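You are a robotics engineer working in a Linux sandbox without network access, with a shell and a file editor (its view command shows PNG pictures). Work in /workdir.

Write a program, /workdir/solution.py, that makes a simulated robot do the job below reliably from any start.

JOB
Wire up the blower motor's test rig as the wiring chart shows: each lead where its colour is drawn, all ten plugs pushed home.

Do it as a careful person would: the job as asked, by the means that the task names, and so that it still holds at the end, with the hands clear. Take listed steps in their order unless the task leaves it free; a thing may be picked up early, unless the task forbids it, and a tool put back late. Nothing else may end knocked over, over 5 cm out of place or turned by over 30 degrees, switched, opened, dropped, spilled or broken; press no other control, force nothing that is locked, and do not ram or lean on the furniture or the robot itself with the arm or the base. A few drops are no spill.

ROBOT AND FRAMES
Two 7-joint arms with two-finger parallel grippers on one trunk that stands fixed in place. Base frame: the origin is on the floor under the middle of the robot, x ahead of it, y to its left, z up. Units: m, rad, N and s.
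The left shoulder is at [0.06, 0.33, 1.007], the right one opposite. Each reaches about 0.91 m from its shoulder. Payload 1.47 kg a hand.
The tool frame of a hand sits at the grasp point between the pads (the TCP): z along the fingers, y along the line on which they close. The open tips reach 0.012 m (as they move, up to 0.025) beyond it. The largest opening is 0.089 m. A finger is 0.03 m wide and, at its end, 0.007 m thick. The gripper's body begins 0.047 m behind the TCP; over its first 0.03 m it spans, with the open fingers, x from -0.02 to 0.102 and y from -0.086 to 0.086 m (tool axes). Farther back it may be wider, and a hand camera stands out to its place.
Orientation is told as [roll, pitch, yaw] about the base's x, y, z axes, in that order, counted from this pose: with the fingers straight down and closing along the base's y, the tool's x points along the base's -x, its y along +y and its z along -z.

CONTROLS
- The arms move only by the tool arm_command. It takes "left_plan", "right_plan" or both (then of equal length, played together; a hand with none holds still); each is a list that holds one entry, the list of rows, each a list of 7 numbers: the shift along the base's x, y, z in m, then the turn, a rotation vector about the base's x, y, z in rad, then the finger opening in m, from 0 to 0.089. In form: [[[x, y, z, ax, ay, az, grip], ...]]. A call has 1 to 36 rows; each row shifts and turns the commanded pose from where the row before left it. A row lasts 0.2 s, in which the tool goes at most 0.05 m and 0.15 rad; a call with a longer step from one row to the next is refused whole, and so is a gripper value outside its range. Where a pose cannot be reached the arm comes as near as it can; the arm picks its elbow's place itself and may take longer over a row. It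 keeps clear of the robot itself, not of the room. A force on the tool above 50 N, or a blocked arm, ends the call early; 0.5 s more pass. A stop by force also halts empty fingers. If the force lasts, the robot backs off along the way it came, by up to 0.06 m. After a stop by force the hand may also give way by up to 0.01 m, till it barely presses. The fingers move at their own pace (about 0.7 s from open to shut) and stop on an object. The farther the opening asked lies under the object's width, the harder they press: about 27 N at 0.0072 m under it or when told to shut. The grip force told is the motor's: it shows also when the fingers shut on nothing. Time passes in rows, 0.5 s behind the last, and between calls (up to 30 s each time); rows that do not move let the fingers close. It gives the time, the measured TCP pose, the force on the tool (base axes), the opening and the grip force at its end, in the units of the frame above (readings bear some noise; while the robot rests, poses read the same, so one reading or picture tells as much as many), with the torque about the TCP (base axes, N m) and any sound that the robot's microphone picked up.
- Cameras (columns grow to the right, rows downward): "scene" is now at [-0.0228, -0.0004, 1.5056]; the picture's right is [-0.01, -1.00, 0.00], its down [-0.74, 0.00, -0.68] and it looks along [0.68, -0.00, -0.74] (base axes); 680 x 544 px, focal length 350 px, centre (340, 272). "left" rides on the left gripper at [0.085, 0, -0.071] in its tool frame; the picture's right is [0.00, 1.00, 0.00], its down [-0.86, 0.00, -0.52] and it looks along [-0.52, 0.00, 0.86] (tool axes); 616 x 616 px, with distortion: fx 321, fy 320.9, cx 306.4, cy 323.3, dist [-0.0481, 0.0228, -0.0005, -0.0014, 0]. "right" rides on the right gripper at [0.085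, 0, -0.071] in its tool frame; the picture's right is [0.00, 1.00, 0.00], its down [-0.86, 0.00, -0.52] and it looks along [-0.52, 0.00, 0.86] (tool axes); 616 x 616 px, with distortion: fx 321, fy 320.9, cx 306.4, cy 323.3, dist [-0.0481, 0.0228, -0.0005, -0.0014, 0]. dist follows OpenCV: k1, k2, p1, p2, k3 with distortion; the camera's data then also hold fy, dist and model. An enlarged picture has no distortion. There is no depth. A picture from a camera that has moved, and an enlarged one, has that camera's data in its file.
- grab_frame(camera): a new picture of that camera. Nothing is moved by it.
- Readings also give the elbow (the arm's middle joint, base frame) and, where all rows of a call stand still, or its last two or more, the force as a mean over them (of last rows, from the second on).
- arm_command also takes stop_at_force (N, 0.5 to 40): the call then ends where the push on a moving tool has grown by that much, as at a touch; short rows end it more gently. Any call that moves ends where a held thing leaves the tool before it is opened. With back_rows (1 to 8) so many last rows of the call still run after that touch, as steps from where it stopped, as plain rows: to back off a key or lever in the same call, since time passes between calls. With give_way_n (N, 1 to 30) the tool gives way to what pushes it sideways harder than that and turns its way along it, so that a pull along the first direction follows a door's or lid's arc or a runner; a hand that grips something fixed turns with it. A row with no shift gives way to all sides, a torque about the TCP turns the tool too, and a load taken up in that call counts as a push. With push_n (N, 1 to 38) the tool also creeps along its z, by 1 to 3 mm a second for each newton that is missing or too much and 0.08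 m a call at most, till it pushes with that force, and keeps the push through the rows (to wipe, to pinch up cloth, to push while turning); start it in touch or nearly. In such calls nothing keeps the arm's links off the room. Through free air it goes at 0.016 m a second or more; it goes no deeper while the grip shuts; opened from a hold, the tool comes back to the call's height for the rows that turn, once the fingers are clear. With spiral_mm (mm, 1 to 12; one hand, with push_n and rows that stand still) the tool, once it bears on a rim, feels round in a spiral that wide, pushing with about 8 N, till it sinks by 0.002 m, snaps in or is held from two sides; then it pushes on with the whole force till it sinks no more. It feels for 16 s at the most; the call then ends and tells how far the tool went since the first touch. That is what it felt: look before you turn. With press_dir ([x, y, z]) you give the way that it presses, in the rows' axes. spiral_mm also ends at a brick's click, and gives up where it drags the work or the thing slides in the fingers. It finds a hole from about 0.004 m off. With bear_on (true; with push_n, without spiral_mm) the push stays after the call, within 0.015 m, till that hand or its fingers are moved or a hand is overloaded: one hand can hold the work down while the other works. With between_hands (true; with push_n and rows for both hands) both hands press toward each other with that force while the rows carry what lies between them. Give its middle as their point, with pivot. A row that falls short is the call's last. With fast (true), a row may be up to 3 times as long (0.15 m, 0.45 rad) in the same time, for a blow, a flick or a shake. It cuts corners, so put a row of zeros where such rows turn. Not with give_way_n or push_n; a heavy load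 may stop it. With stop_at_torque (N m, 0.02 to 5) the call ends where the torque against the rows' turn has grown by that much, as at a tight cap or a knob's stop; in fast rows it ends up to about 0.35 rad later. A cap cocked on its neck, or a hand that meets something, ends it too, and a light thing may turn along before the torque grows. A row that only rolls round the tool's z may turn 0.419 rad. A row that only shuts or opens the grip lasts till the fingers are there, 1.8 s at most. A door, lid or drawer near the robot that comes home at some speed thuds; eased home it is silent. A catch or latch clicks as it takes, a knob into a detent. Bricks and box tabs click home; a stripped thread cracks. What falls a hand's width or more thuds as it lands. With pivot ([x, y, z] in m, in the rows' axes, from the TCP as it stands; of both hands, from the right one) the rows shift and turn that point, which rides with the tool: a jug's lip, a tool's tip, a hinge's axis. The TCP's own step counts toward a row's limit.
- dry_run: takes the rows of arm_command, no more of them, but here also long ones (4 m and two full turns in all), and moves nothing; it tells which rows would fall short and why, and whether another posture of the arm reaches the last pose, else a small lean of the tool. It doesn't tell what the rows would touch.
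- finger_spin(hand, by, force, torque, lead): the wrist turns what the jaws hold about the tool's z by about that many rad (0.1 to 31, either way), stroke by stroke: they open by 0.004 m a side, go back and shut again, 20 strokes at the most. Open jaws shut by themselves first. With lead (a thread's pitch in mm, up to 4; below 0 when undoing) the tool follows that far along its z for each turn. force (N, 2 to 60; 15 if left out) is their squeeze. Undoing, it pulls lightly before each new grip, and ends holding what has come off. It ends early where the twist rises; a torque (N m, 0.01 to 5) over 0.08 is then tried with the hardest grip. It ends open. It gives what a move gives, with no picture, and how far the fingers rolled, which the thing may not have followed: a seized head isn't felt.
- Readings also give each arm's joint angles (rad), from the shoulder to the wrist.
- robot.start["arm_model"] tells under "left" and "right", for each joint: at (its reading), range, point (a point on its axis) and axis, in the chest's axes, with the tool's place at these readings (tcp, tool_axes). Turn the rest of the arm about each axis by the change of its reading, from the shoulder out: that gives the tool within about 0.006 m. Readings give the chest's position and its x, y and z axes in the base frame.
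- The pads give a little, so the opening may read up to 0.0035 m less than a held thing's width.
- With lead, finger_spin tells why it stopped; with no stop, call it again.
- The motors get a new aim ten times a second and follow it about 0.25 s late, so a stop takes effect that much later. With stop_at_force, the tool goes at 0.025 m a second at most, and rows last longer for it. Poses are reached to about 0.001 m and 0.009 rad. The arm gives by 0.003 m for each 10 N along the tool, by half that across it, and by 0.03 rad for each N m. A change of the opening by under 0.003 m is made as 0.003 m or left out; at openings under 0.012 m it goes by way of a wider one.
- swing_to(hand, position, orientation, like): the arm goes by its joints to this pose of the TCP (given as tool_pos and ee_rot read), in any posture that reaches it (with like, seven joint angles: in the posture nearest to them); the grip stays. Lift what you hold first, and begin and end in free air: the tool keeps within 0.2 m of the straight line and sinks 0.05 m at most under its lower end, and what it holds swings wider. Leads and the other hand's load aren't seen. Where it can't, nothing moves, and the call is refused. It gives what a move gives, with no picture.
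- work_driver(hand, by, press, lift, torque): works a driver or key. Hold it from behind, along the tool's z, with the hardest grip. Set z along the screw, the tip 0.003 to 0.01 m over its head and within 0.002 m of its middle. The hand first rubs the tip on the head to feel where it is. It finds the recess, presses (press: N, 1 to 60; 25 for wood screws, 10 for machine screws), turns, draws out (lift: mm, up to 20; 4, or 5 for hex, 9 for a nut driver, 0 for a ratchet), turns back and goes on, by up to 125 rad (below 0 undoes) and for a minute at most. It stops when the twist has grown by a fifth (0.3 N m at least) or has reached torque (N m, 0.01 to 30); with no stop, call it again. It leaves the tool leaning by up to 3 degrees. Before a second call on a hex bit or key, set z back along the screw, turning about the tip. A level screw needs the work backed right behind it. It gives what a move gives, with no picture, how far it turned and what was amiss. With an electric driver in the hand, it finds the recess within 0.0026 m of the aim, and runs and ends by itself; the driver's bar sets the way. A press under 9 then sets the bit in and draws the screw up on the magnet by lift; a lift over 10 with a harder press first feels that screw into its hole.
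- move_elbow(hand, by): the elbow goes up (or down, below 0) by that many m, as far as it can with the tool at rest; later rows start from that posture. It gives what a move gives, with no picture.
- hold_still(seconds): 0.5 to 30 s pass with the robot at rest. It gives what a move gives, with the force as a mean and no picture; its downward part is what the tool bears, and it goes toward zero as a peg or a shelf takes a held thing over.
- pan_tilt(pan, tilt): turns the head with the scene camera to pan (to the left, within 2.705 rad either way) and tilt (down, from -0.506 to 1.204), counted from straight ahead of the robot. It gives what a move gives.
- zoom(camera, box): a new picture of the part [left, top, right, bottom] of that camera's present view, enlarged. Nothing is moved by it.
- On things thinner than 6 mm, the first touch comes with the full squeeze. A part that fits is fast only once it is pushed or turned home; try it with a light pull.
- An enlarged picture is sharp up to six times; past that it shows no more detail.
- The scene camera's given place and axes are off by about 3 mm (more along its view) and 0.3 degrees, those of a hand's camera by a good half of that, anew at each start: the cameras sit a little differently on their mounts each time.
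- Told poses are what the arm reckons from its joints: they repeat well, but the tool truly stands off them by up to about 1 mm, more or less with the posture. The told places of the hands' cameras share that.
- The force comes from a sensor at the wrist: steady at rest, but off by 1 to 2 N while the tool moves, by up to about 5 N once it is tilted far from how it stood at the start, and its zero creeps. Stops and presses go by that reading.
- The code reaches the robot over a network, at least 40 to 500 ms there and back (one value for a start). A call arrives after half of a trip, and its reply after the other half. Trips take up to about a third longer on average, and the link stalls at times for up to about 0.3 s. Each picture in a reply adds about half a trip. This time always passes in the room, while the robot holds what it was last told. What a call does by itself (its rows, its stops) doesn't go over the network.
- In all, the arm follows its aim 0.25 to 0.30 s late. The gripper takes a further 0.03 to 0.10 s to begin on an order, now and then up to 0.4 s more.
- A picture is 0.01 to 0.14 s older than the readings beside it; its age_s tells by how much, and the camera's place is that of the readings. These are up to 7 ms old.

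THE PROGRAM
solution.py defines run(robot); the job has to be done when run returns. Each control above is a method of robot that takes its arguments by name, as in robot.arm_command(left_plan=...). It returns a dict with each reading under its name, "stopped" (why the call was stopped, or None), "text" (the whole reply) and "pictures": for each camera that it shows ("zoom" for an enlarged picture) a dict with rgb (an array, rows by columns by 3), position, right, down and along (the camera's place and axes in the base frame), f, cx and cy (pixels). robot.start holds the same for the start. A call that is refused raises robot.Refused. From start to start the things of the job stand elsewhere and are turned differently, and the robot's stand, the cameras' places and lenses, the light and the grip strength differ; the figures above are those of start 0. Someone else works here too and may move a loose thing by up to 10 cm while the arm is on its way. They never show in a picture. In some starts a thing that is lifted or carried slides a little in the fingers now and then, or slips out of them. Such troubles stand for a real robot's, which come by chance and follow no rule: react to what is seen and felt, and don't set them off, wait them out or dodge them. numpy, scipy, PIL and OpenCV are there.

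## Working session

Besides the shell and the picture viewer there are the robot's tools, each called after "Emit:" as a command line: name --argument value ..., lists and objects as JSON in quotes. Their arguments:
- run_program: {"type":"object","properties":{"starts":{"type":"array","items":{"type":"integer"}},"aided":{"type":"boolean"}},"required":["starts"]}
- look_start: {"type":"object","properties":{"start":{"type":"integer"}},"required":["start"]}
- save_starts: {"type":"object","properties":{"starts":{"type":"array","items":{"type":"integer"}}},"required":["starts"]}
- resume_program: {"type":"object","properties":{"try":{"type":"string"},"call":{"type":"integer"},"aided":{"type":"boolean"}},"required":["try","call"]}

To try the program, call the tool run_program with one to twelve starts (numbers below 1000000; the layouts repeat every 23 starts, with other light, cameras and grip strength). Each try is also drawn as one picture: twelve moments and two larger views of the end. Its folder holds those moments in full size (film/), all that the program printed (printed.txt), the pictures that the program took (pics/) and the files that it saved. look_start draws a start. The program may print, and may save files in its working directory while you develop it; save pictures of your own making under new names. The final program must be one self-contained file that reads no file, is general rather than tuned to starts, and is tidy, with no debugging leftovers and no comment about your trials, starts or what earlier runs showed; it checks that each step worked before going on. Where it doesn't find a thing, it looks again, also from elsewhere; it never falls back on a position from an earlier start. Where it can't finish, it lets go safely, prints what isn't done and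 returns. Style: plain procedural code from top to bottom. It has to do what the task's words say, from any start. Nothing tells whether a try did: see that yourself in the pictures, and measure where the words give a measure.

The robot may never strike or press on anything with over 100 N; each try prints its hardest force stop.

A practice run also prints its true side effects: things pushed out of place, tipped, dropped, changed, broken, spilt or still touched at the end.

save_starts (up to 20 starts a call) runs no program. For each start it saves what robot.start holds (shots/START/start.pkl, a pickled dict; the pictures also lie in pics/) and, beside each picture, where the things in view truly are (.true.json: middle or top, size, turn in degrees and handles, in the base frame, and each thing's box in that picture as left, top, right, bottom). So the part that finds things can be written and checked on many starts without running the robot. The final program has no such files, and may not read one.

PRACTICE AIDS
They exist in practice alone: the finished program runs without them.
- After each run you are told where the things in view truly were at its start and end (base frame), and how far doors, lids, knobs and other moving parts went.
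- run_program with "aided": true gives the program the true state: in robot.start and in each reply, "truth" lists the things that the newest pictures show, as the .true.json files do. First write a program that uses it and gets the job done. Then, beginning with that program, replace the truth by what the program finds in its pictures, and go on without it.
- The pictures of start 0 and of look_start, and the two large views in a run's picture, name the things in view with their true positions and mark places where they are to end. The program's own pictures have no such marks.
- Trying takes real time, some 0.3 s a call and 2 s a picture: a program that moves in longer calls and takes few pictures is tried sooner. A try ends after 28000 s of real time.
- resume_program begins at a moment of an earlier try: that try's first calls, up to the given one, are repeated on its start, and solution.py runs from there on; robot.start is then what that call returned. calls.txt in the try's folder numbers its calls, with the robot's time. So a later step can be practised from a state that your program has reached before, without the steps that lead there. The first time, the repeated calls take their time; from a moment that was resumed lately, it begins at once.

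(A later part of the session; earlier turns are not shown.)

```bash
cd /workdir && ls && cat build.sh && wc -l src/* && cat src/a_head.py src/b_see.py
```

```text
__pycache__
base.py
build.sh
clean.py
geo.py
kin.py
mk.py
mont.py
pics
runs
shots
solution.py
src
src_v012
src_v014
start0
t1.py
t10.py
t11.py
t12.py
t13.py
t14.py
t15.py
t16.py
t17.py
t18.py
t19.py
t2.py
t20.py
t21.py
t22.py
t23.py
t24.py
t3.py
t4.py
t5.py
t6.py
t7.py
t8.py
t9.py
tv.py
v
#!/bin/bash
cd /workdir
cat src/a_head.py src/b_see.py src/b2_plug.py src/c_move.py src/d_plan.py src/e_act.py > clean.py
if [ "$1" = clean ]; then cp clean.py solution.py; else cat clean.py src/z_debug.py $1 > solution.py; fi
python3 -m py_compile solution.py && wc -l clean.py && (python3 -m pyflakes clean.py 2>/dev/null; awk 'length>120{print FILENAME": "FNR" long"}' clean.py)
  111 src/a_head.py
  175 src/b2_plug.py
  204 src/b_see.py
  202 src/c_move.py
  213 src/d_plan.py
  297 src/e_act.py
   35 src/x_collect.py
   35 src/x_dry.py
   23 src/x_post.py
   97 src/z_debug.py
 1392 total
"""Wires the blower motor's test rig: each lead goes into the two sockets that the chart draws in its colour."""
from itertools import product

import cv2
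import numpy as np
from scipy.optimize import least_squares, minimize
from scipy.spatial.transform import Rotation

HANDS = ("left", "right")
SIDE = {"left": 1.0, "right": -1.0}
COLOURS = ("red", "yellow", "green", "blue", "black")
BARE, UNSEEN = 5, 6                      # picture labels besides the indices of COLOURS
X, Y, Z = np.eye(3)
DEG = np.pi / 180

# Sizes of the things, in m. A plug's place is the middle of its body.
BENCH_HEIGHT = 0.72                      # only for the first look; the rig then gives the true height
SOCKET_HEIGHT = 0.045
SOCKET_ROW = np.array([box * 0.135 + side * 0.027 for box in (2, 1, 0, -1, -2) for side in (1, -1)])
RIG_HALF_WIDTH, BOX_HEIGHT, BOX_DEPTH, TALLEST_PART = 0.328, 0.10, 0.11, 0.19
WORK_HALF_WIDTH = 0.63                   # of the part of the bench that is watched
BODY_HALF_LENGTH, BODY_HALF_WIDTH, PIN_LENGTH = 0.015, 0.006, 0.017
CABLE_RADIUS, LEAD_LENGTH = 0.0025, 0.35  # the length is that between the plugs' middles
FINGER_REACH = 0.025                     # of the nearly shut fingers beyond the TCP

# The left arm's postures, which the right arm mirrors: where the hand waits, the joints there, the hand's yaws
# that the posture serves, and those with which it carries a plug.
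POSTURES = {"elbow out": {"place": (0.34, 0.58, 0.98), "yaw": 0.6, "yaws": (-70, 165), "carrying": (-35, 75),
                          "joints": [-2.15, 1.38, 2.12, 2.22, -1.07, 1.87, -2.35]},
            "elbow in": {"place": (0.50, 0.36, 0.98), "yaw": -1.0, "yaws": (-160, -10), "carrying": (-75, -10),
                         "joints": [1.47, 0.75, -1.86, 2.07, 0.73, 1.39, 1.5]}}

DEEP, SHALLOW = 0.001, 0.0055            # of the fingertips over the bench; a shallow grip passes over cables
TILT = {DEEP: 10 * DEG, SHALLOW: 5 * DEG}  # the hand leans back from the pin, which keeps it off the boxes
USUAL_HOLD = {"offset": np.array([-0.0067, 0.0, 0.0235]),                        # the plug's middle in the tool's axes
              "turn": Rotation.from_euler("y", np.pi - TILT[DEEP]).as_matrix()}  # the tool's axes in the plug's
HOLD_WINDOW = (240, 325, 372, 457)       # where a hand's camera shows what the fingers hold
SEARCH = 0.0025 * np.array([(0, 0), (0, 1), (0, -1), (1, 0), (-1, 0), (0, 2), (0, -2)])
WIGGLE = np.diff([(0, 0), (2, 0), (4, 0), (6, 0), (3, 3), (3, -3), (-2, 0), (-4, 0), (0, 3), (0, -3)], axis=0) * DEG
COMPLIANCE = np.array([0.00015, 0.00015, 0.00022])                   # of the arm, m for each N
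NO_CLOUD = np.zeros((0, 5))
CARRY_HEIGHT, CARRY_LANE = 0.07, -0.08   # over the seated plugs, and clear of the boxes
GUARD = 5.0                              # N; less than what pulls a seated plug out


# ---------------------------------------------------------------- geometry

def turn(axis, angle):
    return Rotation.from_rotvec(np.asarray(axis) * angle).as_matrix()


def attitude(yaw=0.0, pitch=0.0, roll=0.0):
    """Tool axes (columns) for a roll, pitch and yaw as the robot tells them."""
    return Rotation.from_euler("xyz", [roll, pitch, yaw]).as_matrix() @ np.diag([-1.0, 1.0, -1.0])


def heading(yaw):
    return np.array([np.cos(yaw), np.sin(yaw), 0.0])


def bearing(vector):
    return np.arctan2(vector[1], vector[0])


def length(vectors):
    return np.linalg.norm(vectors, axis=-1)


def wrap(angle):
    return (angle + np.pi) % (2 * np.pi) - np.pi


def lattice(xs, ys, zs):
    return np.stack(np.meshgrid(xs, ys, zs, indexing="ij"), -1).squeeze()


def project(picture, points):
    """Pixel places of points of the base frame."""
    rel = np.asarray(points, float) - picture["position"]
    depth = np.maximum(rel @ picture["along"], 1e-3)
    x, y = rel @ picture["right"] / depth, rel @ picture["down"] / depth
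    if picture.get("dist") is not None:
        k1, k2, p1, p2, k3 = picture["dist"]
        r2 = np.minimum(x * x + y * y, 4.0)
        gain = 1 + r2 * (k1 + r2 * (k2 + r2 * k3))
        x, y = (x * gain + 2 * p1 * x * y + p2 * (r2 + 2 * x * x),
                y * gain + p1 * (r2 + 2 * y * y) + 2 * p2 * x * y)
    return np.stack([picture["cx"] + picture["f"] * x, picture["cy"] + picture.get("fy", picture["f"]) * y], -1)


def resample(picture, points):
    """The picture's colours at a grid of points, and which of them it shows."""
    uv = project(picture, points).astype(np.float32)
    height, width = picture["rgb"].shape[:2]
    shown = (uv[..., 0] > 1) & (uv[..., 0] < width - 2) & (uv[..., 1] > 1) & (uv[..., 1] < height - 2)
    return cv2.remap(picture["rgb"].astype(np.float32), uv[..., 0], uv[..., 1], cv2.INTER_LINEAR), shown


def disc(diameter):
    return cv2.getStructuringElement(cv2.MORPH_ELLIPSE, (diameter, diameter))


def blobs(mask, least):
    """The connected parts of a mask with at least so many pixels, the largest first."""
    count, index, stats, _ = cv2.connectedComponentsWithStats(mask.astype(np.uint8))
    order = sorted(range(1, count), key=lambda k: -stats[k, cv2.CC_STAT_AREA])
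    return [index == k for k in order if stats[k, cv2.CC_STAT_AREA] >= least]


def opened(mask, diameter):
    return cv2.morphologyEx(mask.astype(np.uint8), cv2.MORPH_OPEN, disc(diameter)) > 0


# ---------------------------------------------------------------- seeing the bench

def hue_labels(tint, least_chroma=0.15):
    """Index in COLOURS of each pixel of a white-balanced picture; BARE where it has no clear hue."""
    hue, saturation, value = cv2.split(cv2.cvtColor(tint.astype(np.float32), cv2.COLOR_RGB2HSV))
    vivid = (saturation > 0.26) & (saturation * value > least_chroma)
    labels = np.full(hue.shape, BARE, np.uint8)
    for index, (middle, reach) in enumerate(((355, 25), (50, 25), (132, 38), (220, 32))):
        labels[vivid & (np.abs((hue - middle + 180) % 360 - 180) < reach)] = index
    return labels


def plan_view(picture, corner, size, cell, rig, lowest_row=None):
    """The picture laid flat on the bench, with a colour label for each cell."""
    corner = np.array([corner[0], corner[1], rig["bench"]])
    points = corner + lattice(np.arange(0, size[0], cell), np.arange(0, size[1], cell), [0.0])
    rgb, usable = resample(picture, points)
    eye = np.asarray(picture["position"], float)
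    view = {"eye": eye, "corner": corner, "cell": cell}
    if lowest_row is not None:
        usable &= project(picture, points)[..., 1] < lowest_row
    if "origin" in rig:
        local, local_eye = to_rig(rig, points), to_rig(rig, eye)
        share = np.clip(local[..., 0] / np.maximum(local[..., 0] - local_eye[0], 1e-3), 0, 1)
        across_face = local[..., 1] + share * (local_eye[1] - local[..., 1])
        behind = np.minimum(np.abs(across_face), np.abs(local[..., 1])) < RIG_HALF_WIDTH + 0.008
        usable &= ~(behind & (local[..., 0] > -0.005))
        usable &= (local[..., 0] > -rig["apron"]) & (np.abs(local[..., 1]) < WORK_HALF_WIDTH)
    white = np.median(rgb[usable], 0) if usable.any() else np.ones(3)
    tint = cv2.GaussianBlur(rgb / np.maximum(white, 1.0).astype(np.float32), (0, 0), 0.7)
    labels = hue_labels(tint)
    grey = tint.mean(-1)
    span = int(0.045 / cell) | 1
    ground = cv2.morphologyEx(np.where(labels == BARE, grey, 0), cv2.MORPH_CLOSE, np.ones((span, span)))
    shade = grey / np.maximum(cv2.blur(ground, (span // 2, span // 2)), 0.2)
    coloured = cv2.dilate(np.uint8(labels != BARE), disc(int(0.003 / cell) | 1)) > 0
    labels[(shade < 0.62) & ~coloured] = COLOURS.index("black")
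    labels[~usable] = UNSEEN
    return dict(view, labels=labels, tint=tint)


def cells_of(view, points):
    """Where points at any height appear in a plan view, as (row, column)."""
    points = np.asarray(points, float)
    eye = view["eye"]
    stretch = (view["corner"][2] - eye[2]) / (points[..., 2:] - eye[2])
    return (eye[:2] + (points[..., :2] - eye[:2]) * stretch - view["corner"][:2]) / view["cell"]


def point_of(view, cells, height):
    """The points so high over the bench that appear at cells of a plan view."""
    flat = view["corner"] + np.insert(np.asarray(cells, float), 2, 0.0, axis=-1) * view["cell"]
    return flat + (view["eye"] - flat) * np.expand_dims(height, -1) / (view["eye"][2] - view["corner"][2])


def labels_at(view, points):
    cells = np.round(cells_of(view, points)).astype(int)
    limit = np.array(view["labels"].shape) - 1
    kept = np.clip(cells, 0, limit)
    return np.where((kept == cells).all(-1), view["labels"][kept[..., 0], kept[..., 1]], UNSEEN)


def to_rig(rig, points):
    """Base frame to the rig's: origin on the bench under the middle of the socket row, x into the boxes."""
    return (np.asarray(points, float) - rig["origin"]) @ turn(Z, rig["yaw"])


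def from_rig(rig, points):
    return rig["origin"] + np.asarray(points, float) @ turn(Z, rig["yaw"]).T


def socket_place(rig, socket):
    return from_rig(rig, [0.0, SOCKET_ROW[socket], SOCKET_HEIGHT])


def find_rig(view):
    """Rough place of the rig, from the foot of the yellow ammeter in its middle, and the bench's depth before it."""
    cell = view["cell"]
    for meter in blobs(opened(view["labels"] == COLOURS.index("yellow"), int(0.025 / cell)), 0.004 / cell ** 2):
        rows, columns = np.nonzero(meter)
        foot = columns[rows < rows.min() + 0.02 / cell]
        if abs(np.ptp(foot) * cell - 0.117) > 0.015:
            continue
        middle = (foot.min() + foot.max()) / 2
        face = rows[np.abs(columns - middle) < 0.03 / cell].min()
        strip = np.median(view["tint"][:face, int(middle - 0.2 / cell):int(middle + 0.2 / cell)], axis=1)
        off_bench = np.nonzero((np.ptp(strip, axis=-1) > 0.16 * strip.max(-1))[:int(face - 0.18 / cell)])[0]
        edge = off_bench.max() if len(off_bench) else 0
        origin = point_of(view, (face, middle), 0.0)
        return {"origin": origin, "yaw": 0.0, "bench": origin[2], "apron": (face - edge) * cell - 0.004}
    return None


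def read_chart(picture):
    """The colours of the chart's ten terminal dots from left to right, or None."""
    rgb = cv2.GaussianBlur(picture["rgb"].astype(np.float32), (0, 0), 0.8)
    tint = rgb / np.maximum(cv2.morphologyEx(rgb, cv2.MORPH_CLOSE, np.ones((27, 27))), 1.0)
    for size in (7, 9, 11, 5):
        _, _, stats, centres = cv2.connectedComponentsWithStats(np.uint8(opened(tint.min(-1) < 0.6, size)))
        width, height = stats[:, cv2.CC_STAT_WIDTH], stats[:, cv2.CC_STAT_HEIGHT]
        spots = np.round(centres[(width < 3 * size) & (np.abs(width - height) < 0.5 * width)]).astype(int)
        spots = spots[np.argsort(spots[:, 0])]
        for row in spots[:, 1]:
            dots = spots[np.abs(spots[:, 1] - row) < size]
            inks = tint[None, dots[:, 1], dots[:, 0]]
            chart = ["black" if ink.max() < 0.45 else (*COLOURS, None)[label]
                     for ink, label in zip(inks[0], hue_labels(inks)[0])]
            if len(chart) == len(SOCKET_ROW) and all(chart.count(colour) == 2 for colour in COLOURS):
                return chart
    return None


def ring_centre(picture, rig, socket, reach):
    """Pixel place of a socket: the spot near its expected place about which the box's face is most nearly round."""
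    cell, radius = 0.0005, 22
    steps = np.arange(-int(reach / cell) - radius, int(reach / cell) + radius + 1)
    middle = np.array([0.0, SOCKET_ROW[socket], SOCKET_HEIGHT])
    patch, shown = resample(picture, from_rig(rig, middle + lattice([0.0], steps * cell, steps * cell)))
    if not shown.all():
        return None
    span = np.arange(-radius, radius + 1)
    band = np.hypot(*np.meshgrid(span, span)) // 1.5
    inside = np.float32(band < radius // 1.5)
    overall = (cv2.filter2D(patch, -1, inside) ** 2).sum(-1) / inside.sum()
    total = cv2.filter2D((patch ** 2).sum(-1), -1, inside) - overall
    round_part = sum((cv2.filter2D(patch, -1, np.float32(band == k)) ** 2).sum(-1) / (band == k).sum()
                     for k in range(int(radius // 1.5))) - overall
    score = (round_part / np.maximum(total, 1.0))[radius:-radius, radius:-radius]
    i, j = np.unravel_index(np.argmax(score[1:-1, 1:-1]), (len(score) - 2,) * 2)
    near = score[i:i + 3, j:j + 3]
    if near[1, 1] < 0.6 or near[1, 1] < near.max():
        return None
    offset = [0.0] + [k + 1 + radius + steps[0] + 0.5 * (a - c) / min(a - 2 * b + c, -1e-6)
                      for k, (a, b, c) in ((i, near[:, 1]), (j, near[1]))]
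    return project(picture, from_rig(rig, middle + cell * np.array(offset)))


def fit_rig(pictures, rig):
    """The rig's place as one hand's camera sees it, from the sockets in several pictures, or None."""
    for reach in (0.014, 0.005):
        sightings = [(picture, socket, ring_centre(picture, rig, socket, reach))
                     for picture in pictures for socket in range(len(SOCKET_ROW))
                     if abs(socket_place(rig, socket)[1] - picture["position"][1]) < 0.175]
        sightings = [sighting for sighting in sightings if sighting[2] is not None]
        if len(sightings) < 8:
            return None

        def misses(pose):
            trial = {"origin": pose[:3], "yaw": pose[3]}
            return np.concatenate([project(picture, socket_place(trial, socket)) - seen
                                   for picture, socket, seen in sightings])

        fit = least_squares(misses, [*rig["origin"], rig["yaw"]], loss="soft_l1", f_scale=0.5, x_scale=0.001)
        rig = dict(rig, origin=fit.x[:3], yaw=fit.x[3], bench=fit.x[2])
    return rig if np.median(np.abs(fit.fun)) < 1.0 else None


def loose_plugs(view):
    """The plugs that lie on the bench: thick spots of a lead, pointing away from their cable."""
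    cell, found = view["cell"], []
    for index, colour in enumerate(COLOURS):
        own = view["labels"] == index
        joined = cv2.morphologyEx(own.astype(np.uint8), cv2.MORPH_CLOSE, disc(int(0.006 / cell) | 1))
        for body in blobs(opened(joined, int(0.011 / cell) | 1), 1.6e-4 / cell ** 2):
            cells = np.argwhere(body)
            middle = cells.mean(0)
            around = np.argwhere(own & ~(cv2.dilate(body.astype(np.uint8), disc(3)) > 0)) - middle
            distance = length(around) * cell
            stub = around[(distance > 0.017) & (distance < 0.034)]
            if len(stub) * cell ** 2 < 2e-5 or len(cells) * cell ** 2 > 1e-3:
                continue
            tail = stub.mean(0)
            found.append({"colour": colour, "place": point_of(view, middle, BODY_HALF_WIDTH), "pitch": 0.0,
                          "yaw": np.arctan2(-tail[1], -tail[0]), "area": len(cells) * cell ** 2})
    return found


def cable_end(view, colour, known):
    """A guess at a plug that doesn't show as one: at the point of its cable farthest from the lead's known end."""
    parts = blobs(view["labels"] == COLOURS.index(colour), 1.5e-4 / view["cell"] ** 2)
    if not parts:
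        return None
    points = point_of(view, np.argwhere(np.any(parts, 0)), BODY_HALF_WIDTH)
    end = points[np.argmax(length(points - (points[0] if known is None else known)))]
    place = points[length(points - end) < 0.03].mean(0)
    return {"colour": colour, "place": place, "pitch": 0.0, "yaw": bearing(end - place)}


def cable_spots(view, plug):
    """Follows the cable from a plug on: spots on it, with how far behind the plug they are."""
    points = point_of(view, np.argwhere(view["labels"] == COLOURS.index(plug["colour"])), CABLE_RADIUS)
    spots, place, yaw, hidden = [], plug["place"] - 0.015 * heading(plug["yaw"]), plug["yaw"], 0
    for behind in np.arange(0.03, LEAD_LENGTH - 0.04, 0.015):
        ahead = place - 0.015 * heading(yaw)
        near = points[length(points - ahead) < 0.010]
        hidden = hidden + 1 if len(near) < 8 else 0
        if hidden > 2:
            break
        place, yaw = (ahead, yaw) if hidden else (near.mean(0), bearing(place - near.mean(0)))
        if not hidden and behind > 0.04:
            spots.append({"colour": plug["colour"], "place": place, "yaw": yaw, "pitch": 0.0, "behind": behind})
    return spots
```

```bash
cd /workdir && cat src/b2_plug.py src/c_move.py
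```

```text
# ---------------------------------------------------------------- seeing from near by

def plug_axes(yaw, pitch=0.0, roll=0.0):
    """Columns: the way the pin points, the plug's left, its up. Pitch lifts the pin."""
    return turn(Z, yaw) @ turn(Y, -pitch) @ turn(X, roll)


def plug_outline(view, place, yaw, pitch, bloat):
    """Corner points, in a plan view's cells, of a plug's rounded body and of the sleeve behind it."""
    signs = lattice([-1, 1], [-1, 1], [-1, 1]).reshape(-1, 1, 3)
    half = np.array([BODY_HALF_LENGTH, BODY_HALF_WIDTH, BODY_HALF_WIDTH]) + bloat
    body = (signs * (half - 0.001 * (1 - np.eye(3)))).reshape(-1, 3)
    ring = np.stack([np.zeros(8), np.cos(np.arange(8) * np.pi / 4), np.sin(np.arange(8) * np.pi / 4)], -1)
    sleeve = np.concatenate([ring * (0.0042 + bloat) - X * 0.015, ring * (0.0027 + bloat) - X * 0.025])
    axes = plug_axes(yaw, pitch)
    return [cells_of(view, place + part @ axes.T) for part in (body, sleeve)]


def paint(parts, corner, size):
    canvas = np.zeros((size, size), np.uint8)
    for part in parts:
        cv2.fillConvexPoly(canvas, cv2.convexHull(np.int32((part - corner)[:, ::-1] * 16)), 1, shift=4)
    return canvas


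def fit_plug(views, plug):
    """Fits a plug's pose to its colour in several plan views. Adds which share of it is seen, and which is bare."""
    own, size, patches = COLOURS.index(plug["colour"]), 200, []
    for view in views:
        corner = np.round(cells_of(view, plug["place"])).astype(int) - size // 2
        padded = np.pad(view["labels"], size, constant_values=UNSEEN)
        start = np.clip(corner + size, 0, np.array(padded.shape) - size)
        labels = padded[start[0]:start[0] + size, start[1]:start[1] + size]
        weight = cv2.GaussianBlur(np.float32(labels == own) - np.float32(labels == BARE), (0, 0), 1.2)
        patches.append((view, corner, labels, weight))
    bench = views[0]["corner"][2]
    unit = np.array([0.001, 0.001, 0.001, 3 * DEG, 3 * DEG, 0.0003])
    ray = np.mean([view["eye"] for view in views], 0) - plug["place"]

    def pose(values):
        x, y, rise, yaw, pitch, bloat = values * unit
        return plug["place"] + np.array([x, y, 0.0]) + ray * rise / ray[2], plug["yaw"] + yaw, pitch, bloat

    def cost(values):
        place, yaw, pitch, bloat = pose(values)
        sunk = max(0.0, bench + BODY_HALF_WIDTH + BODY_HALF_LENGTH * abs(np.sin(pitch)) - place[2] - 0.001)
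        score = sum((paint(plug_outline(view, place, yaw, pitch, bloat), corner, size) * weight).sum()
                    for view, corner, _, weight in patches)
        return -score / len(views) + 20 * (sunk / 0.001) ** 2 + values[4] ** 2 + 5 * max(0.0, abs(values[5]) - 2) ** 2

    values = np.zeros(6)
    for spread in (3.0, 1.5):
        simplex = values + spread * np.vstack([np.zeros(6), np.eye(6)])
        values = minimize(cost, values, method="Nelder-Mead",
                          options={"initial_simplex": simplex, "xatol": 0.1, "fatol": 1.0, "maxfev": 300}).x
    place, yaw, pitch, _ = pose(values)
    shares = []
    for view, corner, labels, _ in patches:
        inside = labels[paint(plug_outline(view, place, yaw, pitch, -0.001), corner, size) > 0]
        shares.append(np.bincount(inside, minlength=UNSEEN + 1) / max(1, len(inside)))
    shares = np.array(shares)
    if abs(pitch) < 5 * DEG:
        pitch = 0.0
        if place[2] < bench + BODY_HALF_WIDTH + 0.003:
            place = place + ray * (bench + BODY_HALF_WIDTH - place[2]) / ray[2]
    return dict(plug, place=place, yaw=wrap(yaw), pitch=pitch, seen=shares[:, own].mean(), bare=shares[:, BARE].max())


def lead_cloud(views):
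    """Points on the leads, at the heights at which the views agree best. Rows: x, y, z, radius, colour."""
    levels = np.r_[CABLE_RADIUS, np.arange(0.0075, 0.056, 0.0025)]
    cloud = [NO_CLOUD]
    for view, index in product(views, range(len(COLOURS))):
        own = opened(view["labels"] == index, 5)
        cells = np.argwhere(own[::2, ::2])
        points = point_of(view, 2 * cells[:, None], levels)
        seen = np.stack([labels_at(other, points) for other in views if other is not view])
        agreement, where = np.zeros((*own[::2, ::2].shape, 1 + len(levels)), np.float32), tuple(cells.T)
        agreement[where] = np.c_[np.ones(len(cells)), (seen == index).sum(0) - (seen == BARE).sum(0)]
        agreement = cv2.blur(agreement, (11, 11))[where]
        best = np.argmax(agreement[:, 1:] / agreement[:, :1] - 10 * levels + 0.1 * (levels == levels[0]), axis=1)
        radius = np.where(opened(own, 19)[::2, ::2][where], BODY_HALF_WIDTH, CABLE_RADIUS)
        rows = np.c_[point_of(view, 2 * cells, np.maximum(levels[best], radius)), radius, np.full(len(cells), index)]
        cloud.append(rows[(seen[:, np.arange(len(cells)), best] != BARE).all(0)])
    for plug in loose_plugs(views[1]):
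        pin = lattice(BODY_HALF_LENGTH + np.arange(0, PIN_LENGTH, 0.0005), np.linspace(-0.002, 0.002, 7), [0.0])
        pin = plug["place"] + pin.reshape(-1, 3) @ turn(Z, plug["yaw"]).T
        cloud.append(np.c_[pin, np.full((len(pin), 2), [0.002, COLOURS.index(plug["colour"])])])
    return np.concatenate(cloud)


def refine_plug(views, plug):
    """A plug's pose from close views, or None if it is no longer about where it was."""
    sightings = [seen for view in views[::-1] for seen in loose_plugs(view)
                 if seen["colour"] == plug["colour"] and length(seen["place"] - plug["place"]) < 0.025]
    best = max((fit_plug(views, start) for start in (*sightings[:1], plug)), key=lambda fit: fit["seen"] - fit["bare"])
    return best if best["seen"] > 0.45 and best["bare"] < 0.25 else None


def refine_spot(cloud, spot):
    """A spot on a cable as the close views show it, or None."""
    points = cloud[(cloud[:, 4] == COLOURS.index(spot["colour"])) & (cloud[:, 3] == CABLE_RADIUS), :3]
    distance = length(points[:, :2] - spot["place"][:2])
    if not len(points) or distance.min() > 0.02:
        return None
    place = points[np.argmin(distance)]
    for _ in range(2):
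        near = points[length(points[:, :2] - place[:2]) < 0.015]
        place = np.r_[near[:, :2].mean(0), np.median(near[:, 2])]
    spread, ways = np.linalg.eigh((near - place)[:, :2].T @ (near - place)[:, :2] / len(near))
    if len(near) < 200 or spread[0] > 0.0024 ** 2:
        return None
    return dict(spot, place=place, yaw=bearing(ways[:, 1] * np.sign(ways[:, 1] @ heading(spot["yaw"])[:2])))


def run_length(share):
    """How many of the first entries of a profile are high, if it is taken as one step from 1 to 0."""
    return int(np.argmax(np.cumsum(np.r_[0.0, share - 0.5])))


def measure_hold(picture, colour, hold):
    """Where the plug sits between the fingers, from an enlarged picture of the hand's own camera, or None.

    The rows of the body's two ends and of the pin's tip give its place and pitch in the plane of the fingers.
    """
    tcp, axes = picture["tool"]
    marks = np.array([[0.0143, 0, 0.0056], [-0.0144, 0, -0.0053], [0.032, 0, 0.0012]])

    def mark_pixels(change, side=0.0):
        frame = hold["turn"].T @ turn(Y, -change[2])
        return project(picture, tcp + (hold["offset"] + [change[0], side, change[1]] + marks @ frame.T) @ axes.T)

    (column, front), (_, rear), _ = np.round(mark_pixels(np.zeros(3))).astype(int)
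    per_mm = abs(mark_pixels(np.zeros(3), 0.001)[0, 0] - mark_pixels(np.zeros(3))[0, 0])
    rgb = cv2.GaussianBlur(picture["rgb"].astype(np.float32), (0, 0), 1.2)
    tint = rgb / np.maximum(np.median(rgb[:40], (0, 1)), 1.0)
    labels, grey = hue_labels(tint, 0.15 if colour == "black" else 0.07), tint.mean(-1)
    own = (labels == BARE) & (grey < 0.55) if colour == "black" else labels == COLOURS.index(colour)
    middle, half = (front + rear) // 2, int(9 * per_mm)
    if not 0 < middle < len(rgb) - 20 * per_mm or not 14 * per_mm < column < rgb.shape[1] - 14 * per_mm:
        return None
    lower = np.minimum(grey[middle:], 0.7)
    columns = np.arange(column - int(4.5 * per_mm), column + int(4.5 * per_mm))
    column = min(columns, key=lambda c: np.abs(lower[:, c - half:c] - lower[:, c + half:c:-1]).mean())

    def strip(near, far, side):
        return column + side * np.arange(int(near * per_mm), int(far * per_mm))

    front = middle + run_length(own[middle:, np.r_[strip(2.6, 4.0, 1), strip(2.6, 4.0, -1)]].mean(1)) - 0.5
    rear = middle - min(run_length(own[middle::-1, strip(4.1, 4.9, side)].mean(1)) for side in (1, -1)) + 0.5
    beyond = tint[int(front + 0.5 * per_mm):int(front + 10 * per_mm)]
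    if len(beyond) < 5 * per_mm:
        return None
    sides = [beyond[:, strip(2.3, 3.0, side)].mean(1, keepdims=True) for side in (-1, 1)]
    across = np.arange(-int(1.9 * per_mm), int(1.9 * per_mm) + 1)
    pin = beyond[:, column + across] - (sides[0] + sides[1]) / 2
    sample = pin[:int(per_mm)].mean(0)
    likeness = np.clip((pin * sample).sum((1, 2)) / max((sample ** 2).sum(), 1e-6), 0, 1)
    length = run_length(likeness)
    tip = int(front + 0.5 * per_mm) + length - 0.5
    if np.abs(likeness - (np.arange(len(likeness)) < length)).mean() > 0.2 or length < 1.5 * per_mm:
        return None

    def misses(change):
        front_miss, rear_miss, tip_miss = mark_pixels(change)[:, 1] - [front, rear, tip]
        return np.r_[front_miss / 1.5, rear_miss / 1.5, (tip_miss - front_miss) / 2.5,
                     change / [0.004, 0.002, 8 * DEG]]

    fit = least_squares(misses, np.zeros(3), x_scale=[0.001, 0.001, 0.05])
    if fit.cost > 12:
        return None
    side = (column - mark_pixels(fit.x)[0, 0]) / per_mm * 0.001
    return dict(hold, offset=hold["offset"] + [fit.x[0], side, fit.x[1]], turn=turn(Y, fit.x[2]) @ hold["turn"])


# ---------------------------------------------------------------- moving and looking

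def call(job, control, **arguments):
    """Uses one of the robot's controls and keeps its readings and what was heard."""
    reply = getattr(job["robot"], control)(**arguments)
    job["now"].update(reply)
    job["sounds"] += str(reply.get("heard", ""))
    return reply


def pose_of(job, hand):
    roll, pitch, yaw = job["now"][hand + "_ee_rot"]
    return np.array(job["now"][hand + "_tool_pos"]), attitude(yaw, pitch, roll)


def drawn_back(pose, distance):
    return pose[0] - distance * pose[1][:, 2], pose[1]


def rows_through(start, poses, grip, step, twist):
    rows = []
    for (place, axes), (next_place, next_axes) in zip([start, *poses], poses):
        shift, spin = next_place - place, Rotation.from_matrix(next_axes @ axes.T).as_rotvec()
        count = max(1, int(np.ceil(max(length(shift) / step, length(spin) / twist))))
        rows += [[*map(float, shift / count), *map(float, spin / count), float(grip)]] * count
    return rows


def play(job, hand, rows, **options):
    """Runs rows on one arm; True if nothing stopped them."""
    return not any(call(job, "arm_command", **{hand + "_plan": [rows[first:first + 36]]}, **options)["stopped"]
                   for first in range(0, len(rows), 36))


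def move(job, hand, poses, grip, step=0.045, guard=None):
    """Takes the tool through the poses; True if it came to the last one."""
    options = {"stop_at_force": guard} if guard else {}
    if not play(job, hand, rows_through(pose_of(job, hand), poses, grip, step, 0.13), **options):
        return False
    place, axes = pose_of(job, hand)
    askew = Rotation.from_matrix(axes @ poses[-1][1].T).magnitude()
    return length(place - poses[-1][0]) < 0.005 and askew < 4 * DEG


def set_grip(job, hand, grip):
    play(job, hand, [[0.0] * 6 + [float(grip)]])
    return job["now"][hand + "_finger_gap"]


def stretch(hand, pose):
    """How far the wrist is from the shoulder; the arm is at full stretch near 0.715 m."""
    return length(drawn_back(pose, 0.28)[0] - [0.06, SIDE[hand] * 0.33, 1.007])


def reachable(job, hand, poses):
    """Whether the arm can go through the poses from where it is."""
    if max(stretch(hand, pose) for pose in poses) > 0.73:
        return False
    rows = rows_through(pose_of(job, hand), poses, job["now"][hand + "_finger_gap"], 4.0, 4.0)
    return hand + " hand would fall short" not in job["robot"].dry_run(**{hand + "_plan": [rows]})


def waiting_pose(hand, posture):
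    return POSTURES[posture]["place"] * np.array([1, SIDE[hand], 1]), attitude(SIDE[hand] * POSTURES[posture]["yaw"])


def swing(job, hand, posture):
    """Takes the arm by its joints to where it waits in a posture, unless it is there; False if that is refused."""
    joints, yaw = POSTURES[posture]["joints"], SIDE[hand] * POSTURES[posture]["yaw"]
    if np.abs(np.subtract(job["now"][hand + "_joint angles"], joints)).max() > 0.3:
        try:
            call(job, "swing_to", hand=hand, position=waiting_pose(hand, posture)[0].tolist(),
                 orientation=[0.0, 0.0, yaw], like=joints)
        except job["robot"].Refused:
            return False
    job["posture"][hand] = posture
    return True


def park(job, hand, posture="elbow out"):
    """Takes the arm to where it waits in a posture. With the elbow out it is clear of the head camera's view."""
    (place, axes), waiting = pose_of(job, hand), waiting_pose(hand, job["posture"][hand])
    if length(place - waiting[0]) > 0.01:
        move(job, hand, [(np.r_[place[:2], max(place[2], BENCH_HEIGHT + 0.13)], axes), waiting], 0.024)
    if not swing(job, hand, posture):
        move(job, hand, [waiting_pose(hand, posture)], 0.024)
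        swing(job, hand, posture)


def corrected(job, camera, picture):
    """A picture with the camera's place set right, and with the tool's pose if the camera rides on a hand."""
    if camera == "scene":
        return dict(picture, position=picture["position"] + job["bias"][camera])
    tool = pose_of(job, camera)
    return dict(picture, position=picture["position"] + tool[1] @ job["bias"][camera], tool=tool)


def look(job, camera):
    return corrected(job, camera, call(job, "grab_frame", camera=camera)["pictures"][camera])


def zoom(job, camera, box):
    reply = call(job, "zoom", camera=camera, box=[float(value) for value in box])
    return corrected(job, camera, reply["pictures"]["zoom"])


def head_picture(job, points):
    """An enlarged picture of the part of the head camera's view that holds the points."""
    uv = project(job["scene"], np.reshape(points, (-1, 3)))
    size = job["scene"]["rgb"].shape[1::-1]
    return zoom(job, "scene", [*np.clip(uv.min(0), 0, size), *np.clip(uv.max(0), 0, size)])


def bench_view(job):
    """Plan view of the whole bench, joined from two pictures of the head camera."""
    rig = job["rig"]["scene"]
    right, left = (plan_view(head_picture(job, lattice([0.47, 0.75], span, [rig["bench"]])),
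                             (0.40, -0.8), (0.45, 1.6), 0.001, rig) for span in ([-0.70, 0.03], [-0.03, 0.72]))
    unseen = right["labels"] == UNSEEN
    return dict(right, labels=np.where(unseen, left["labels"], right["labels"]),
                tint=np.where(unseen[..., None], left["tint"], right["tint"]))


def hand_view(job, hand, middle):
    """Plan view of the bench round a point, from the part of a hand's picture that the fingers leave free."""
    picture = look(job, hand)
    place, axes = picture["tool"]
    fingers = project(picture, place + axes @ [0.017, 0.0, FINGER_REACH + 0.002])[1]
    return plan_view(picture, middle[:2] - 0.14, (0.28, 0.28), 0.0005, job["rig"][hand], fingers)


def free_room(view, points, ignored=None):
    """Distance from points on the bench to the nearest thing in a plan view."""
    room = cv2.distanceTransform(np.uint8(np.isin(view["labels"], [BARE, ignored])), cv2.DIST_L2, 3) * view["cell"]
    cells = np.clip(np.round(cells_of(view, points)).astype(int), 0, np.array(room.shape) - 1)
    return room[cells[..., 0], cells[..., 1]]


# ---------------------------------------------------------------- getting to know the rig

def survey(job):
    """Finds the rig and reads the chart with the head camera; True if both were seen."""
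    for tilt in (0.76, 0.70, 0.82, 0.66):
        call(job, "pan_tilt", pan=0.0, tilt=tilt)
        job["scene"], job["rig"]["scene"] = look(job, "scene"), {"bench": BENCH_HEIGHT}
        rig = find_rig(bench_view(job))
        if rig is not None:
            job["rig"]["scene"] = rig
            job["chart"] = read_chart(head_picture(job, from_rig(rig, lattice([0.2], [-0.36, 0.36], [0.15, 0.45]))))
            if job["chart"] is not None:
                return True
    return False


def sight_sockets(job, hand, axes):
    """The rig's place as a hand's camera sees it from several places along the row of sockets, or None."""
    rig = job["rig"]["scene"]
    for distance in (0.055, 0.08):
        pictures = []
        for y in np.linspace(rig["origin"][1] + SIDE[hand] * 0.26, -SIDE[hand] * 0.03, 4):
            move(job, hand, [(np.array([rig["origin"][0] - distance, y, rig["bench"] + 0.165]), axes)], 0.089)
            pictures.append(look(job, hand))
        fitted = fit_rig(pictures, rig)
        if fitted is not None:
            return fitted
    return None


def feel_bench(job, hand, view, expected):
    """The bench's height as this arm reckons it, from a light touch on a bare spot."""
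    spots = from_rig(job["rig"]["scene"], lattice(np.arange(-0.19, -0.085, 0.01),
                                                  SIDE[hand] * np.arange(0.12, 0.5, 0.01), [0.0]).reshape(-1, 3))
    spot = np.r_[spots[np.argmax(free_room(view, spots))][:2], expected + FINGER_REACH]
    above = (spot + 0.12 * Z, attitude())
    move(job, hand, [above, (spot + 0.012 * Z, attitude())], 0.012)
    touched = not play(job, hand, [[0.0, 0.0, -0.001, 0.0, 0.0, 0.0, 0.012]] * 20, stop_at_force=3.0)
    height = pose_of(job, hand)[0][2] - FINGER_REACH
    move(job, hand, [above], 0.024)
    return height if touched else expected


def calibrate(job):
    """Finds the rig exactly for each hand. The felt height of the bench shows how far its camera's place is off."""
    view, axes, felt = bench_view(job), attitude(0.0, -12 * DEG), {}
    for hand in HANDS:
        job["rig"][hand] = sight_sockets(job, hand, axes)
        if job["rig"][hand] is not None:
            felt[hand] = feel_bench(job, hand, view, job["rig"][hand]["bench"])
        park(job, hand)
    if len(felt) < len(HANDS):
        return False
    for hand in HANDS:
        rig, height = job["rig"][hand], min(felt[hand], min(felt.values()) + 0.001)
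        shift = np.array([-0.5, 0.0, 1.0]) * (height - rig["bench"])
        job["bias"][hand] = axes.T @ shift
        rig.update(origin=rig["origin"] + shift, bench=height)
    origin = np.mean([job["rig"][hand]["origin"] for hand in HANDS], 0)
    job["bias"]["scene"] = origin - job["rig"]["scene"]["origin"]
    job["rig"]["scene"].update(origin=origin, bench=origin[2], yaw=np.mean([job["rig"][hand]["yaw"] for hand in HANDS]))
    return True
```

```bash
cd /workdir && cat src/d_plan.py
```

```text
# ---------------------------------------------------------------- choosing a grip

def hits_rig(job, hand, pose, opening):
    """Whether the hand would come within 3 mm of a box or of a seated plug."""
    across, levels = np.arange(-RIG_HALF_WIDTH, RIG_HALF_WIDTH + 0.002, 0.004), np.linspace(0, BOX_HEIGHT, 21)
    parts = [lattice([0.0], across, levels), lattice([0.015], across, np.arange(BOX_HEIGHT, TALLEST_PART, 0.01)),
             lattice(np.arange(0, BOX_DEPTH, 0.005), [-RIG_HALF_WIDTH, RIG_HALF_WIDTH], levels)]
    sides = np.array([-BODY_HALF_WIDTH, BODY_HALF_WIDTH])
    parts += [lattice(np.arange(-0.045, 0, 0.005), SOCKET_ROW[socket] + sides, SOCKET_HEIGHT + sides)
              for socket in job["seated"]]
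    points = from_rig(job["rig"][hand], np.concatenate([part.reshape(-1, 3) for part in parts]))
    x, y, z = ((points - pose[0]) @ pose[1]).T
    behind = [-FINGER_REACH, 0.015, 0.035, 0.065, 0.09]
    half_x = np.interp(-z, behind, [0.015, 0.015, 0.02, 0.02, 0.04])
    half_y = np.interp(-z, behind, [0.007, 0.014, 0.036, 0.048, 0.055]) + opening / 2
    gripper = (z < FINGER_REACH + 0.003) & (np.abs(x) < half_x + 0.003) & (np.abs(y) < half_y + 0.003)
    camera = (z < -0.044) & (x > 0) & (x < 0.11) & (np.abs(y) < 0.03)
    return bool((gripper | camera).any())


def hits_lead(cloud, thing, grip):
    """Whether a lead lies across the thing, or where the fingers would come down and shut."""
    place, axes = grip["pose"]
    x, y, z = ((cloud[:, :3] + np.outer(cloud[:, 3], Z) - place) @ axes).T
    swept = (np.abs(x) < 0.0155) & (np.abs(y) < grip["opening"] / 2 + 0.0075) & (z < FINGER_REACH)
    aside = np.abs((cloud[:, :3] - thing["place"]) @ heading(thing["yaw"] + np.pi / 2))
    itself = (cloud[:, 4] == COLOURS.index(thing["colour"])) & (aside < (0.007 if "behind" in thing else 0.011))
    return (swept & ~itself).sum() > 20


def make_grip(job, arm, thing, twist=0.0, lean=0.0, tilt=0.0, setback=0.0, floor=DEEP):
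    """A way to take a plug or a cable: the hand's pose, its lowest corner so high over the bench, and the opening.

    Twist turns the hand off the thing's direction, lean rolls it about that direction, tilt leans it back.
    """
    hand, yaw = arm[0], wrap(thing["yaw"] + twist)
    axes = turn(Z, yaw) @ turn(X, lean) @ attitude(0.0, -tilt - thing["pitch"] * np.sign(np.cos(twist)))
    opening = (0.014 if "behind" in thing else 0.02) + 0.03 * abs(np.sin(twist))
    place = thing["place"] - setback * heading(thing["yaw"]) - (FINGER_REACH - 0.007) * axes[:, 2]
    corners = lattice([-0.015, 0.015], [-opening / 2 - 0.007, opening / 2 + 0.007], [FINGER_REACH]).reshape(-1, 3)
    rise = max(0.0, job["rig"][hand]["bench"] + floor - (place + corners @ axes.T)[:, 2].min())
    pose = drawn_back((place, axes), -rise / axes[2, 2])
    hold = {"offset": axes.T @ (thing["place"] - pose[0]) * [1, 0, 1], "turn": turn(Y, np.pi - tilt)}
    return {"hand": hand, "posture": arm[1], "pose": pose, "opening": opening, "yaw": yaw, "floor": floor, "hold": hold}


def way_in(job, grip):
    """Poses from where the hand is to high over a grip. The wrist turns the way on which it has no end stop."""
    (place, axes), high = pose_of(job, grip["hand"]), drawn_back(grip["pose"], 0.10)
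    yaw = bearing(-axes[:, 0])
    if abs(yaw - grip["yaw"]) < 150 * DEG:
        return [high]
    return [((place + high[0]) / 2 + 0.03 * Z, attitude((yaw + grip["yaw"]) / 2)), high]


def within_range(hand, posture, yaw):
    least, most = POSTURES[posture]["yaws"]
    return least < SIDE[hand] * yaw / DEG < most


def serves(job, arm, socket):
    """Whether an arm in a posture can push a plug into a socket."""
    hand, posture = arm
    return (socket_roll(job, hand, USUAL_HOLD, socket) is not None
            and (posture == "elbow out" or SIDE[hand] * socket_place(job["rig"][hand], socket)[1] > 0.02))


def first_workable(job, grips, thing, cloud):
    """The first of the grips to which the hand can come without touching anything, and go on from there, or None."""
    dry_runs = 0
    for grip in grips:
        hand, posture, pose = grip["hand"], grip["posture"], grip["pose"]
        if (not within_range(hand, posture, grip["yaw"]) or stretch(hand, pose) > 0.72
                or hits_rig(job, hand, pose, grip["opening"]) or hits_lead(cloud, thing, grip)):
            continue
        if posture != job["posture"][hand]:
            if stretch(hand, pose) < 0.69:
                return grip
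        elif dry_runs < 12:
            dry_runs += 1
            if reachable(job, hand, [*way_in(job, grip), pose, *grip.get("onward", ())]):
                return grip
    return None


def holding_pose(hold, place, axes):
    """The tool's pose that gives a held plug this place and these axes."""
    tool = axes @ hold["turn"]
    return place - tool @ hold["offset"], tool


def socket_pose(job, hand, hold, socket, roll, gap, aside=(0.0, 0.0)):
    """The tool's pose with the held plug square to a socket and its pin's tip so far before the face."""
    rig = job["rig"][hand]
    local = [-gap - PIN_LENGTH - BODY_HALF_LENGTH, SOCKET_ROW[socket] + aside[0], SOCKET_HEIGHT + aside[1]]
    return holding_pose(hold, from_rig(rig, local), plug_axes(rig["yaw"], 0.0, roll))


def socket_roll(job, hand, hold, socket):
    """The least roll with which a hand reaches a socket, or None."""
    for roll in -SIDE[hand] * np.array([0, 10, 20, 30]) * DEG:
        if stretch(hand, socket_pose(job, hand, hold, socket, roll, -PIN_LENGTH)) < 0.70:
            return roll
    return None


def pointing_side(plug):
    return 1.0 if np.sin(plug["yaw"]) > 0 else -1.0


def partner(job, socket):
    """The other socket of the same lead."""
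    chart = job["chart"]
    return next(other for other, colour in enumerate(chart) if colour == chart[socket] and other != socket)


def route(job, grip, plug, hold, socket):
    """The tool's poses from over a plug to the front of its socket.

    A lead's first plug is drawn a little past the socket and only then turned: that leaves the second one, which
    trails, pointing toward the boxes.
    """
    hand, side, roll = grip["hand"], pointing_side(plug), grip["roll"]
    rig = job["rig"][hand]
    start = to_rig(rig, plug["place"])
    if partner(job, socket) in job["seated"]:
        turning = [min(start[0], CARRY_LANE), start[1], CARRY_HEIGHT]
    else:
        turning = [CARRY_LANE, side * max(side * SOCKET_ROW[socket] + 0.06, side * start[1]), CARRY_HEIGHT]
    yaw = SIDE[hand] * np.clip(SIDE[hand] * plug["yaw"] / DEG, *POSTURES[grip["posture"]]["carrying"]) * DEG
    square = socket_pose(job, hand, hold, socket, roll, 0.025, (0.0, CARRY_HEIGHT - SOCKET_HEIGHT))
    return [holding_pose(hold, from_rig(rig, turning), plug_axes(yaw, 0.0, roll / 2)), square]


def seating_grip(job, arms, plug, socket, cloud=NO_CLOUD):
    """The squarest grip with which one of the arms can take a plug all the way into a socket, or None."""
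    ways = []
    for arm in (arm for arm in arms if serves(job, arm, socket)):
        for floor, setback, twist, lean in product((DEEP, SHALLOW), (0.007, 0.011), (0, 10, -10, 20, -20), (0, 8, -8)):
            if lean and (floor == SHALLOW or abs(twist) > 10):
                continue
            grip = make_grip(job, arm, plug, twist * DEG, lean * DEG, TILT[floor], setback, floor)
            roll = socket_roll(job, arm[0], grip["hold"], socket)
            if roll is not None:
                grip["roll"] = roll
                grip["onward"] = [drawn_back(grip["pose"], 0.06), *route(job, grip, plug, grip["hold"], socket),
                                  socket_pose(job, arm[0], grip["hold"], socket, roll, -PIN_LENGTH)]
                cost = abs(twist) + 1.5 * abs(lean) + abs(roll) / DEG + 3000 * floor + 3000 * setback
                ways.append((cost + (12 if arm[1] == "elbow in" else 0), grip))
    return first_workable(job, [grip for _, grip in sorted(ways, key=lambda way: way[0])], plug, cloud)


def shifting_grip(job, arms, thing, cloud=NO_CLOUD):
    """A grip, either way round, that is good enough to move a plug or a cable on the bench, or None."""
    styles = [(0, 0.0, 0.0007)] if "behind" in thing else [
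        (lean, setback, SHALLOW if lean is None else DEEP)
        for lean in (0, None, 10, -10, 18, -18) for setback in (0.003, 0.012, -0.008, 0.019, -0.017)]
    ways = [(abs(twist) + abs(lean or 0) + 1000 * abs(setback) + 3000 * floor + reverse / 18,
             arm, (reverse + twist) * DEG, (lean or 0) * DEG, 0.0, setback, floor)
            for arm, reverse, twist, (lean, setback, floor) in product(arms, (0, 180), (0, 20, -20), styles)]
    return first_workable(job, (make_grip(job, arm, thing, *way) for _, arm, *way in sorted(ways)), thing, cloud)


def drawbacks(job, view, plug, socket, places, yaw):
    """How badly places suit a plug that is to be gripped squarely: for want of room, or for want of reach."""
    body = places[:, None] + lattice([-0.025, -0.008, 0.008, 0.02], [0.0], [0.0, 0.02]).reshape(-1, 3) @ turn(Z, yaw).T
    crowding = np.maximum(0.03 - free_room(view, body, COLOURS.index(plug["colour"])).min(1), 0)
    cornered = np.maximum(to_rig(job["rig"]["scene"], places)[:, 0] + 0.075, 0)
    overreach = [np.maximum(stretch(hand, holding_pose(USUAL_HOLD, places, plug_axes(yaw))) - 0.665, 0)
                 + 0.001 * max(POSTURES[posture]["yaws"][0] + 25 - SIDE[hand] * yaw / DEG,
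                               SIDE[hand] * yaw / DEG - POSTURES[posture]["yaws"][1] + 10, 0)
                 for hand, posture in product(HANDS, POSTURES) if serves(job, (hand, posture), socket)]
    return crowding + cornered + np.min(overreach, 0)


def shift_poses(job, view, grip, thing, plug, socket):
    """The tool's poses that bring a plug to where it suits best, or None.

    The plug goes along stiffly if it is held by itself or close behind; else it trails.
    """
    rig, hand, behind = job["rig"]["scene"], grip["hand"], thing.get("behind", 0.0)
    start = to_rig(rig, thing["place"])
    spots = lattice(np.arange(-0.19, -0.07, 0.015), start[1] + np.arange(-0.45, 0.45, 0.015), [start[2]])
    spots = spots[(length(spots - start) > 0.025) & (np.abs(spots[..., 1]) < WORK_HALF_WIDTH - 0.1)]
    if partner(job, socket) in job["seated"]:
        anchor = [-0.06, SOCKET_ROW[partner(job, socket)], SOCKET_HEIGHT]
        spots = spots[length(spots - anchor) < LEAD_LENGTH - 0.08 - behind]
    spots, ways = from_rig(rig, spots), []
    for most in (90, 70, 40) if behind < 0.07 else (180,):
        swivel = np.clip(plug["yaw"], -most * DEG, most * DEG) - plug["yaw"]
        if behind < 0.07:
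            places = spots + turn(Z, swivel) @ (plug["place"] - thing["place"])
        else:
            drawn = np.minimum(length(plug["place"] - thing["place"]) / length(plug["place"] - spots), 1.0)
            places = spots + (plug["place"] - spots) * drawn[:, None]
        travel = spots - thing["place"]
        pushing = np.maximum(-travel @ heading(thing["yaw"]), 0) if behind < 0.07 else 0.0
        costs = (drawbacks(job, view, plug, socket, places, plug["yaw"] + swivel) + 0.03 * length(travel)
                 + 0.1 * pushing + 0.008 * abs(swivel) + 0.03 * (length(places - plug["place"]) < 0.025))
        ways += [(cost, swivel, *spot) for cost, spot in zip(costs, spots)]
    dry_runs = 0
    for _, swivel, *spot in sorted(ways):
        down = (spot + turn(Z, swivel) @ (grip["pose"][0] - thing["place"]) + 0.001 * Z,
                turn(Z, swivel) @ grip["pose"][1])
        poses = [drawn_back(grip["pose"], 0.04), (down[0] + 0.04 * Z, down[1]), down]
        if (dry_runs < 20 and within_range(hand, grip["posture"], grip["yaw"] + swivel) and stretch(hand, down) < 0.70
                and not hits_rig(job, hand, down, grip["opening"])):
            dry_runs += 1
            if reachable(job, hand, [*way_in(job, grip), *poses]):
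                return poses
    return None
```

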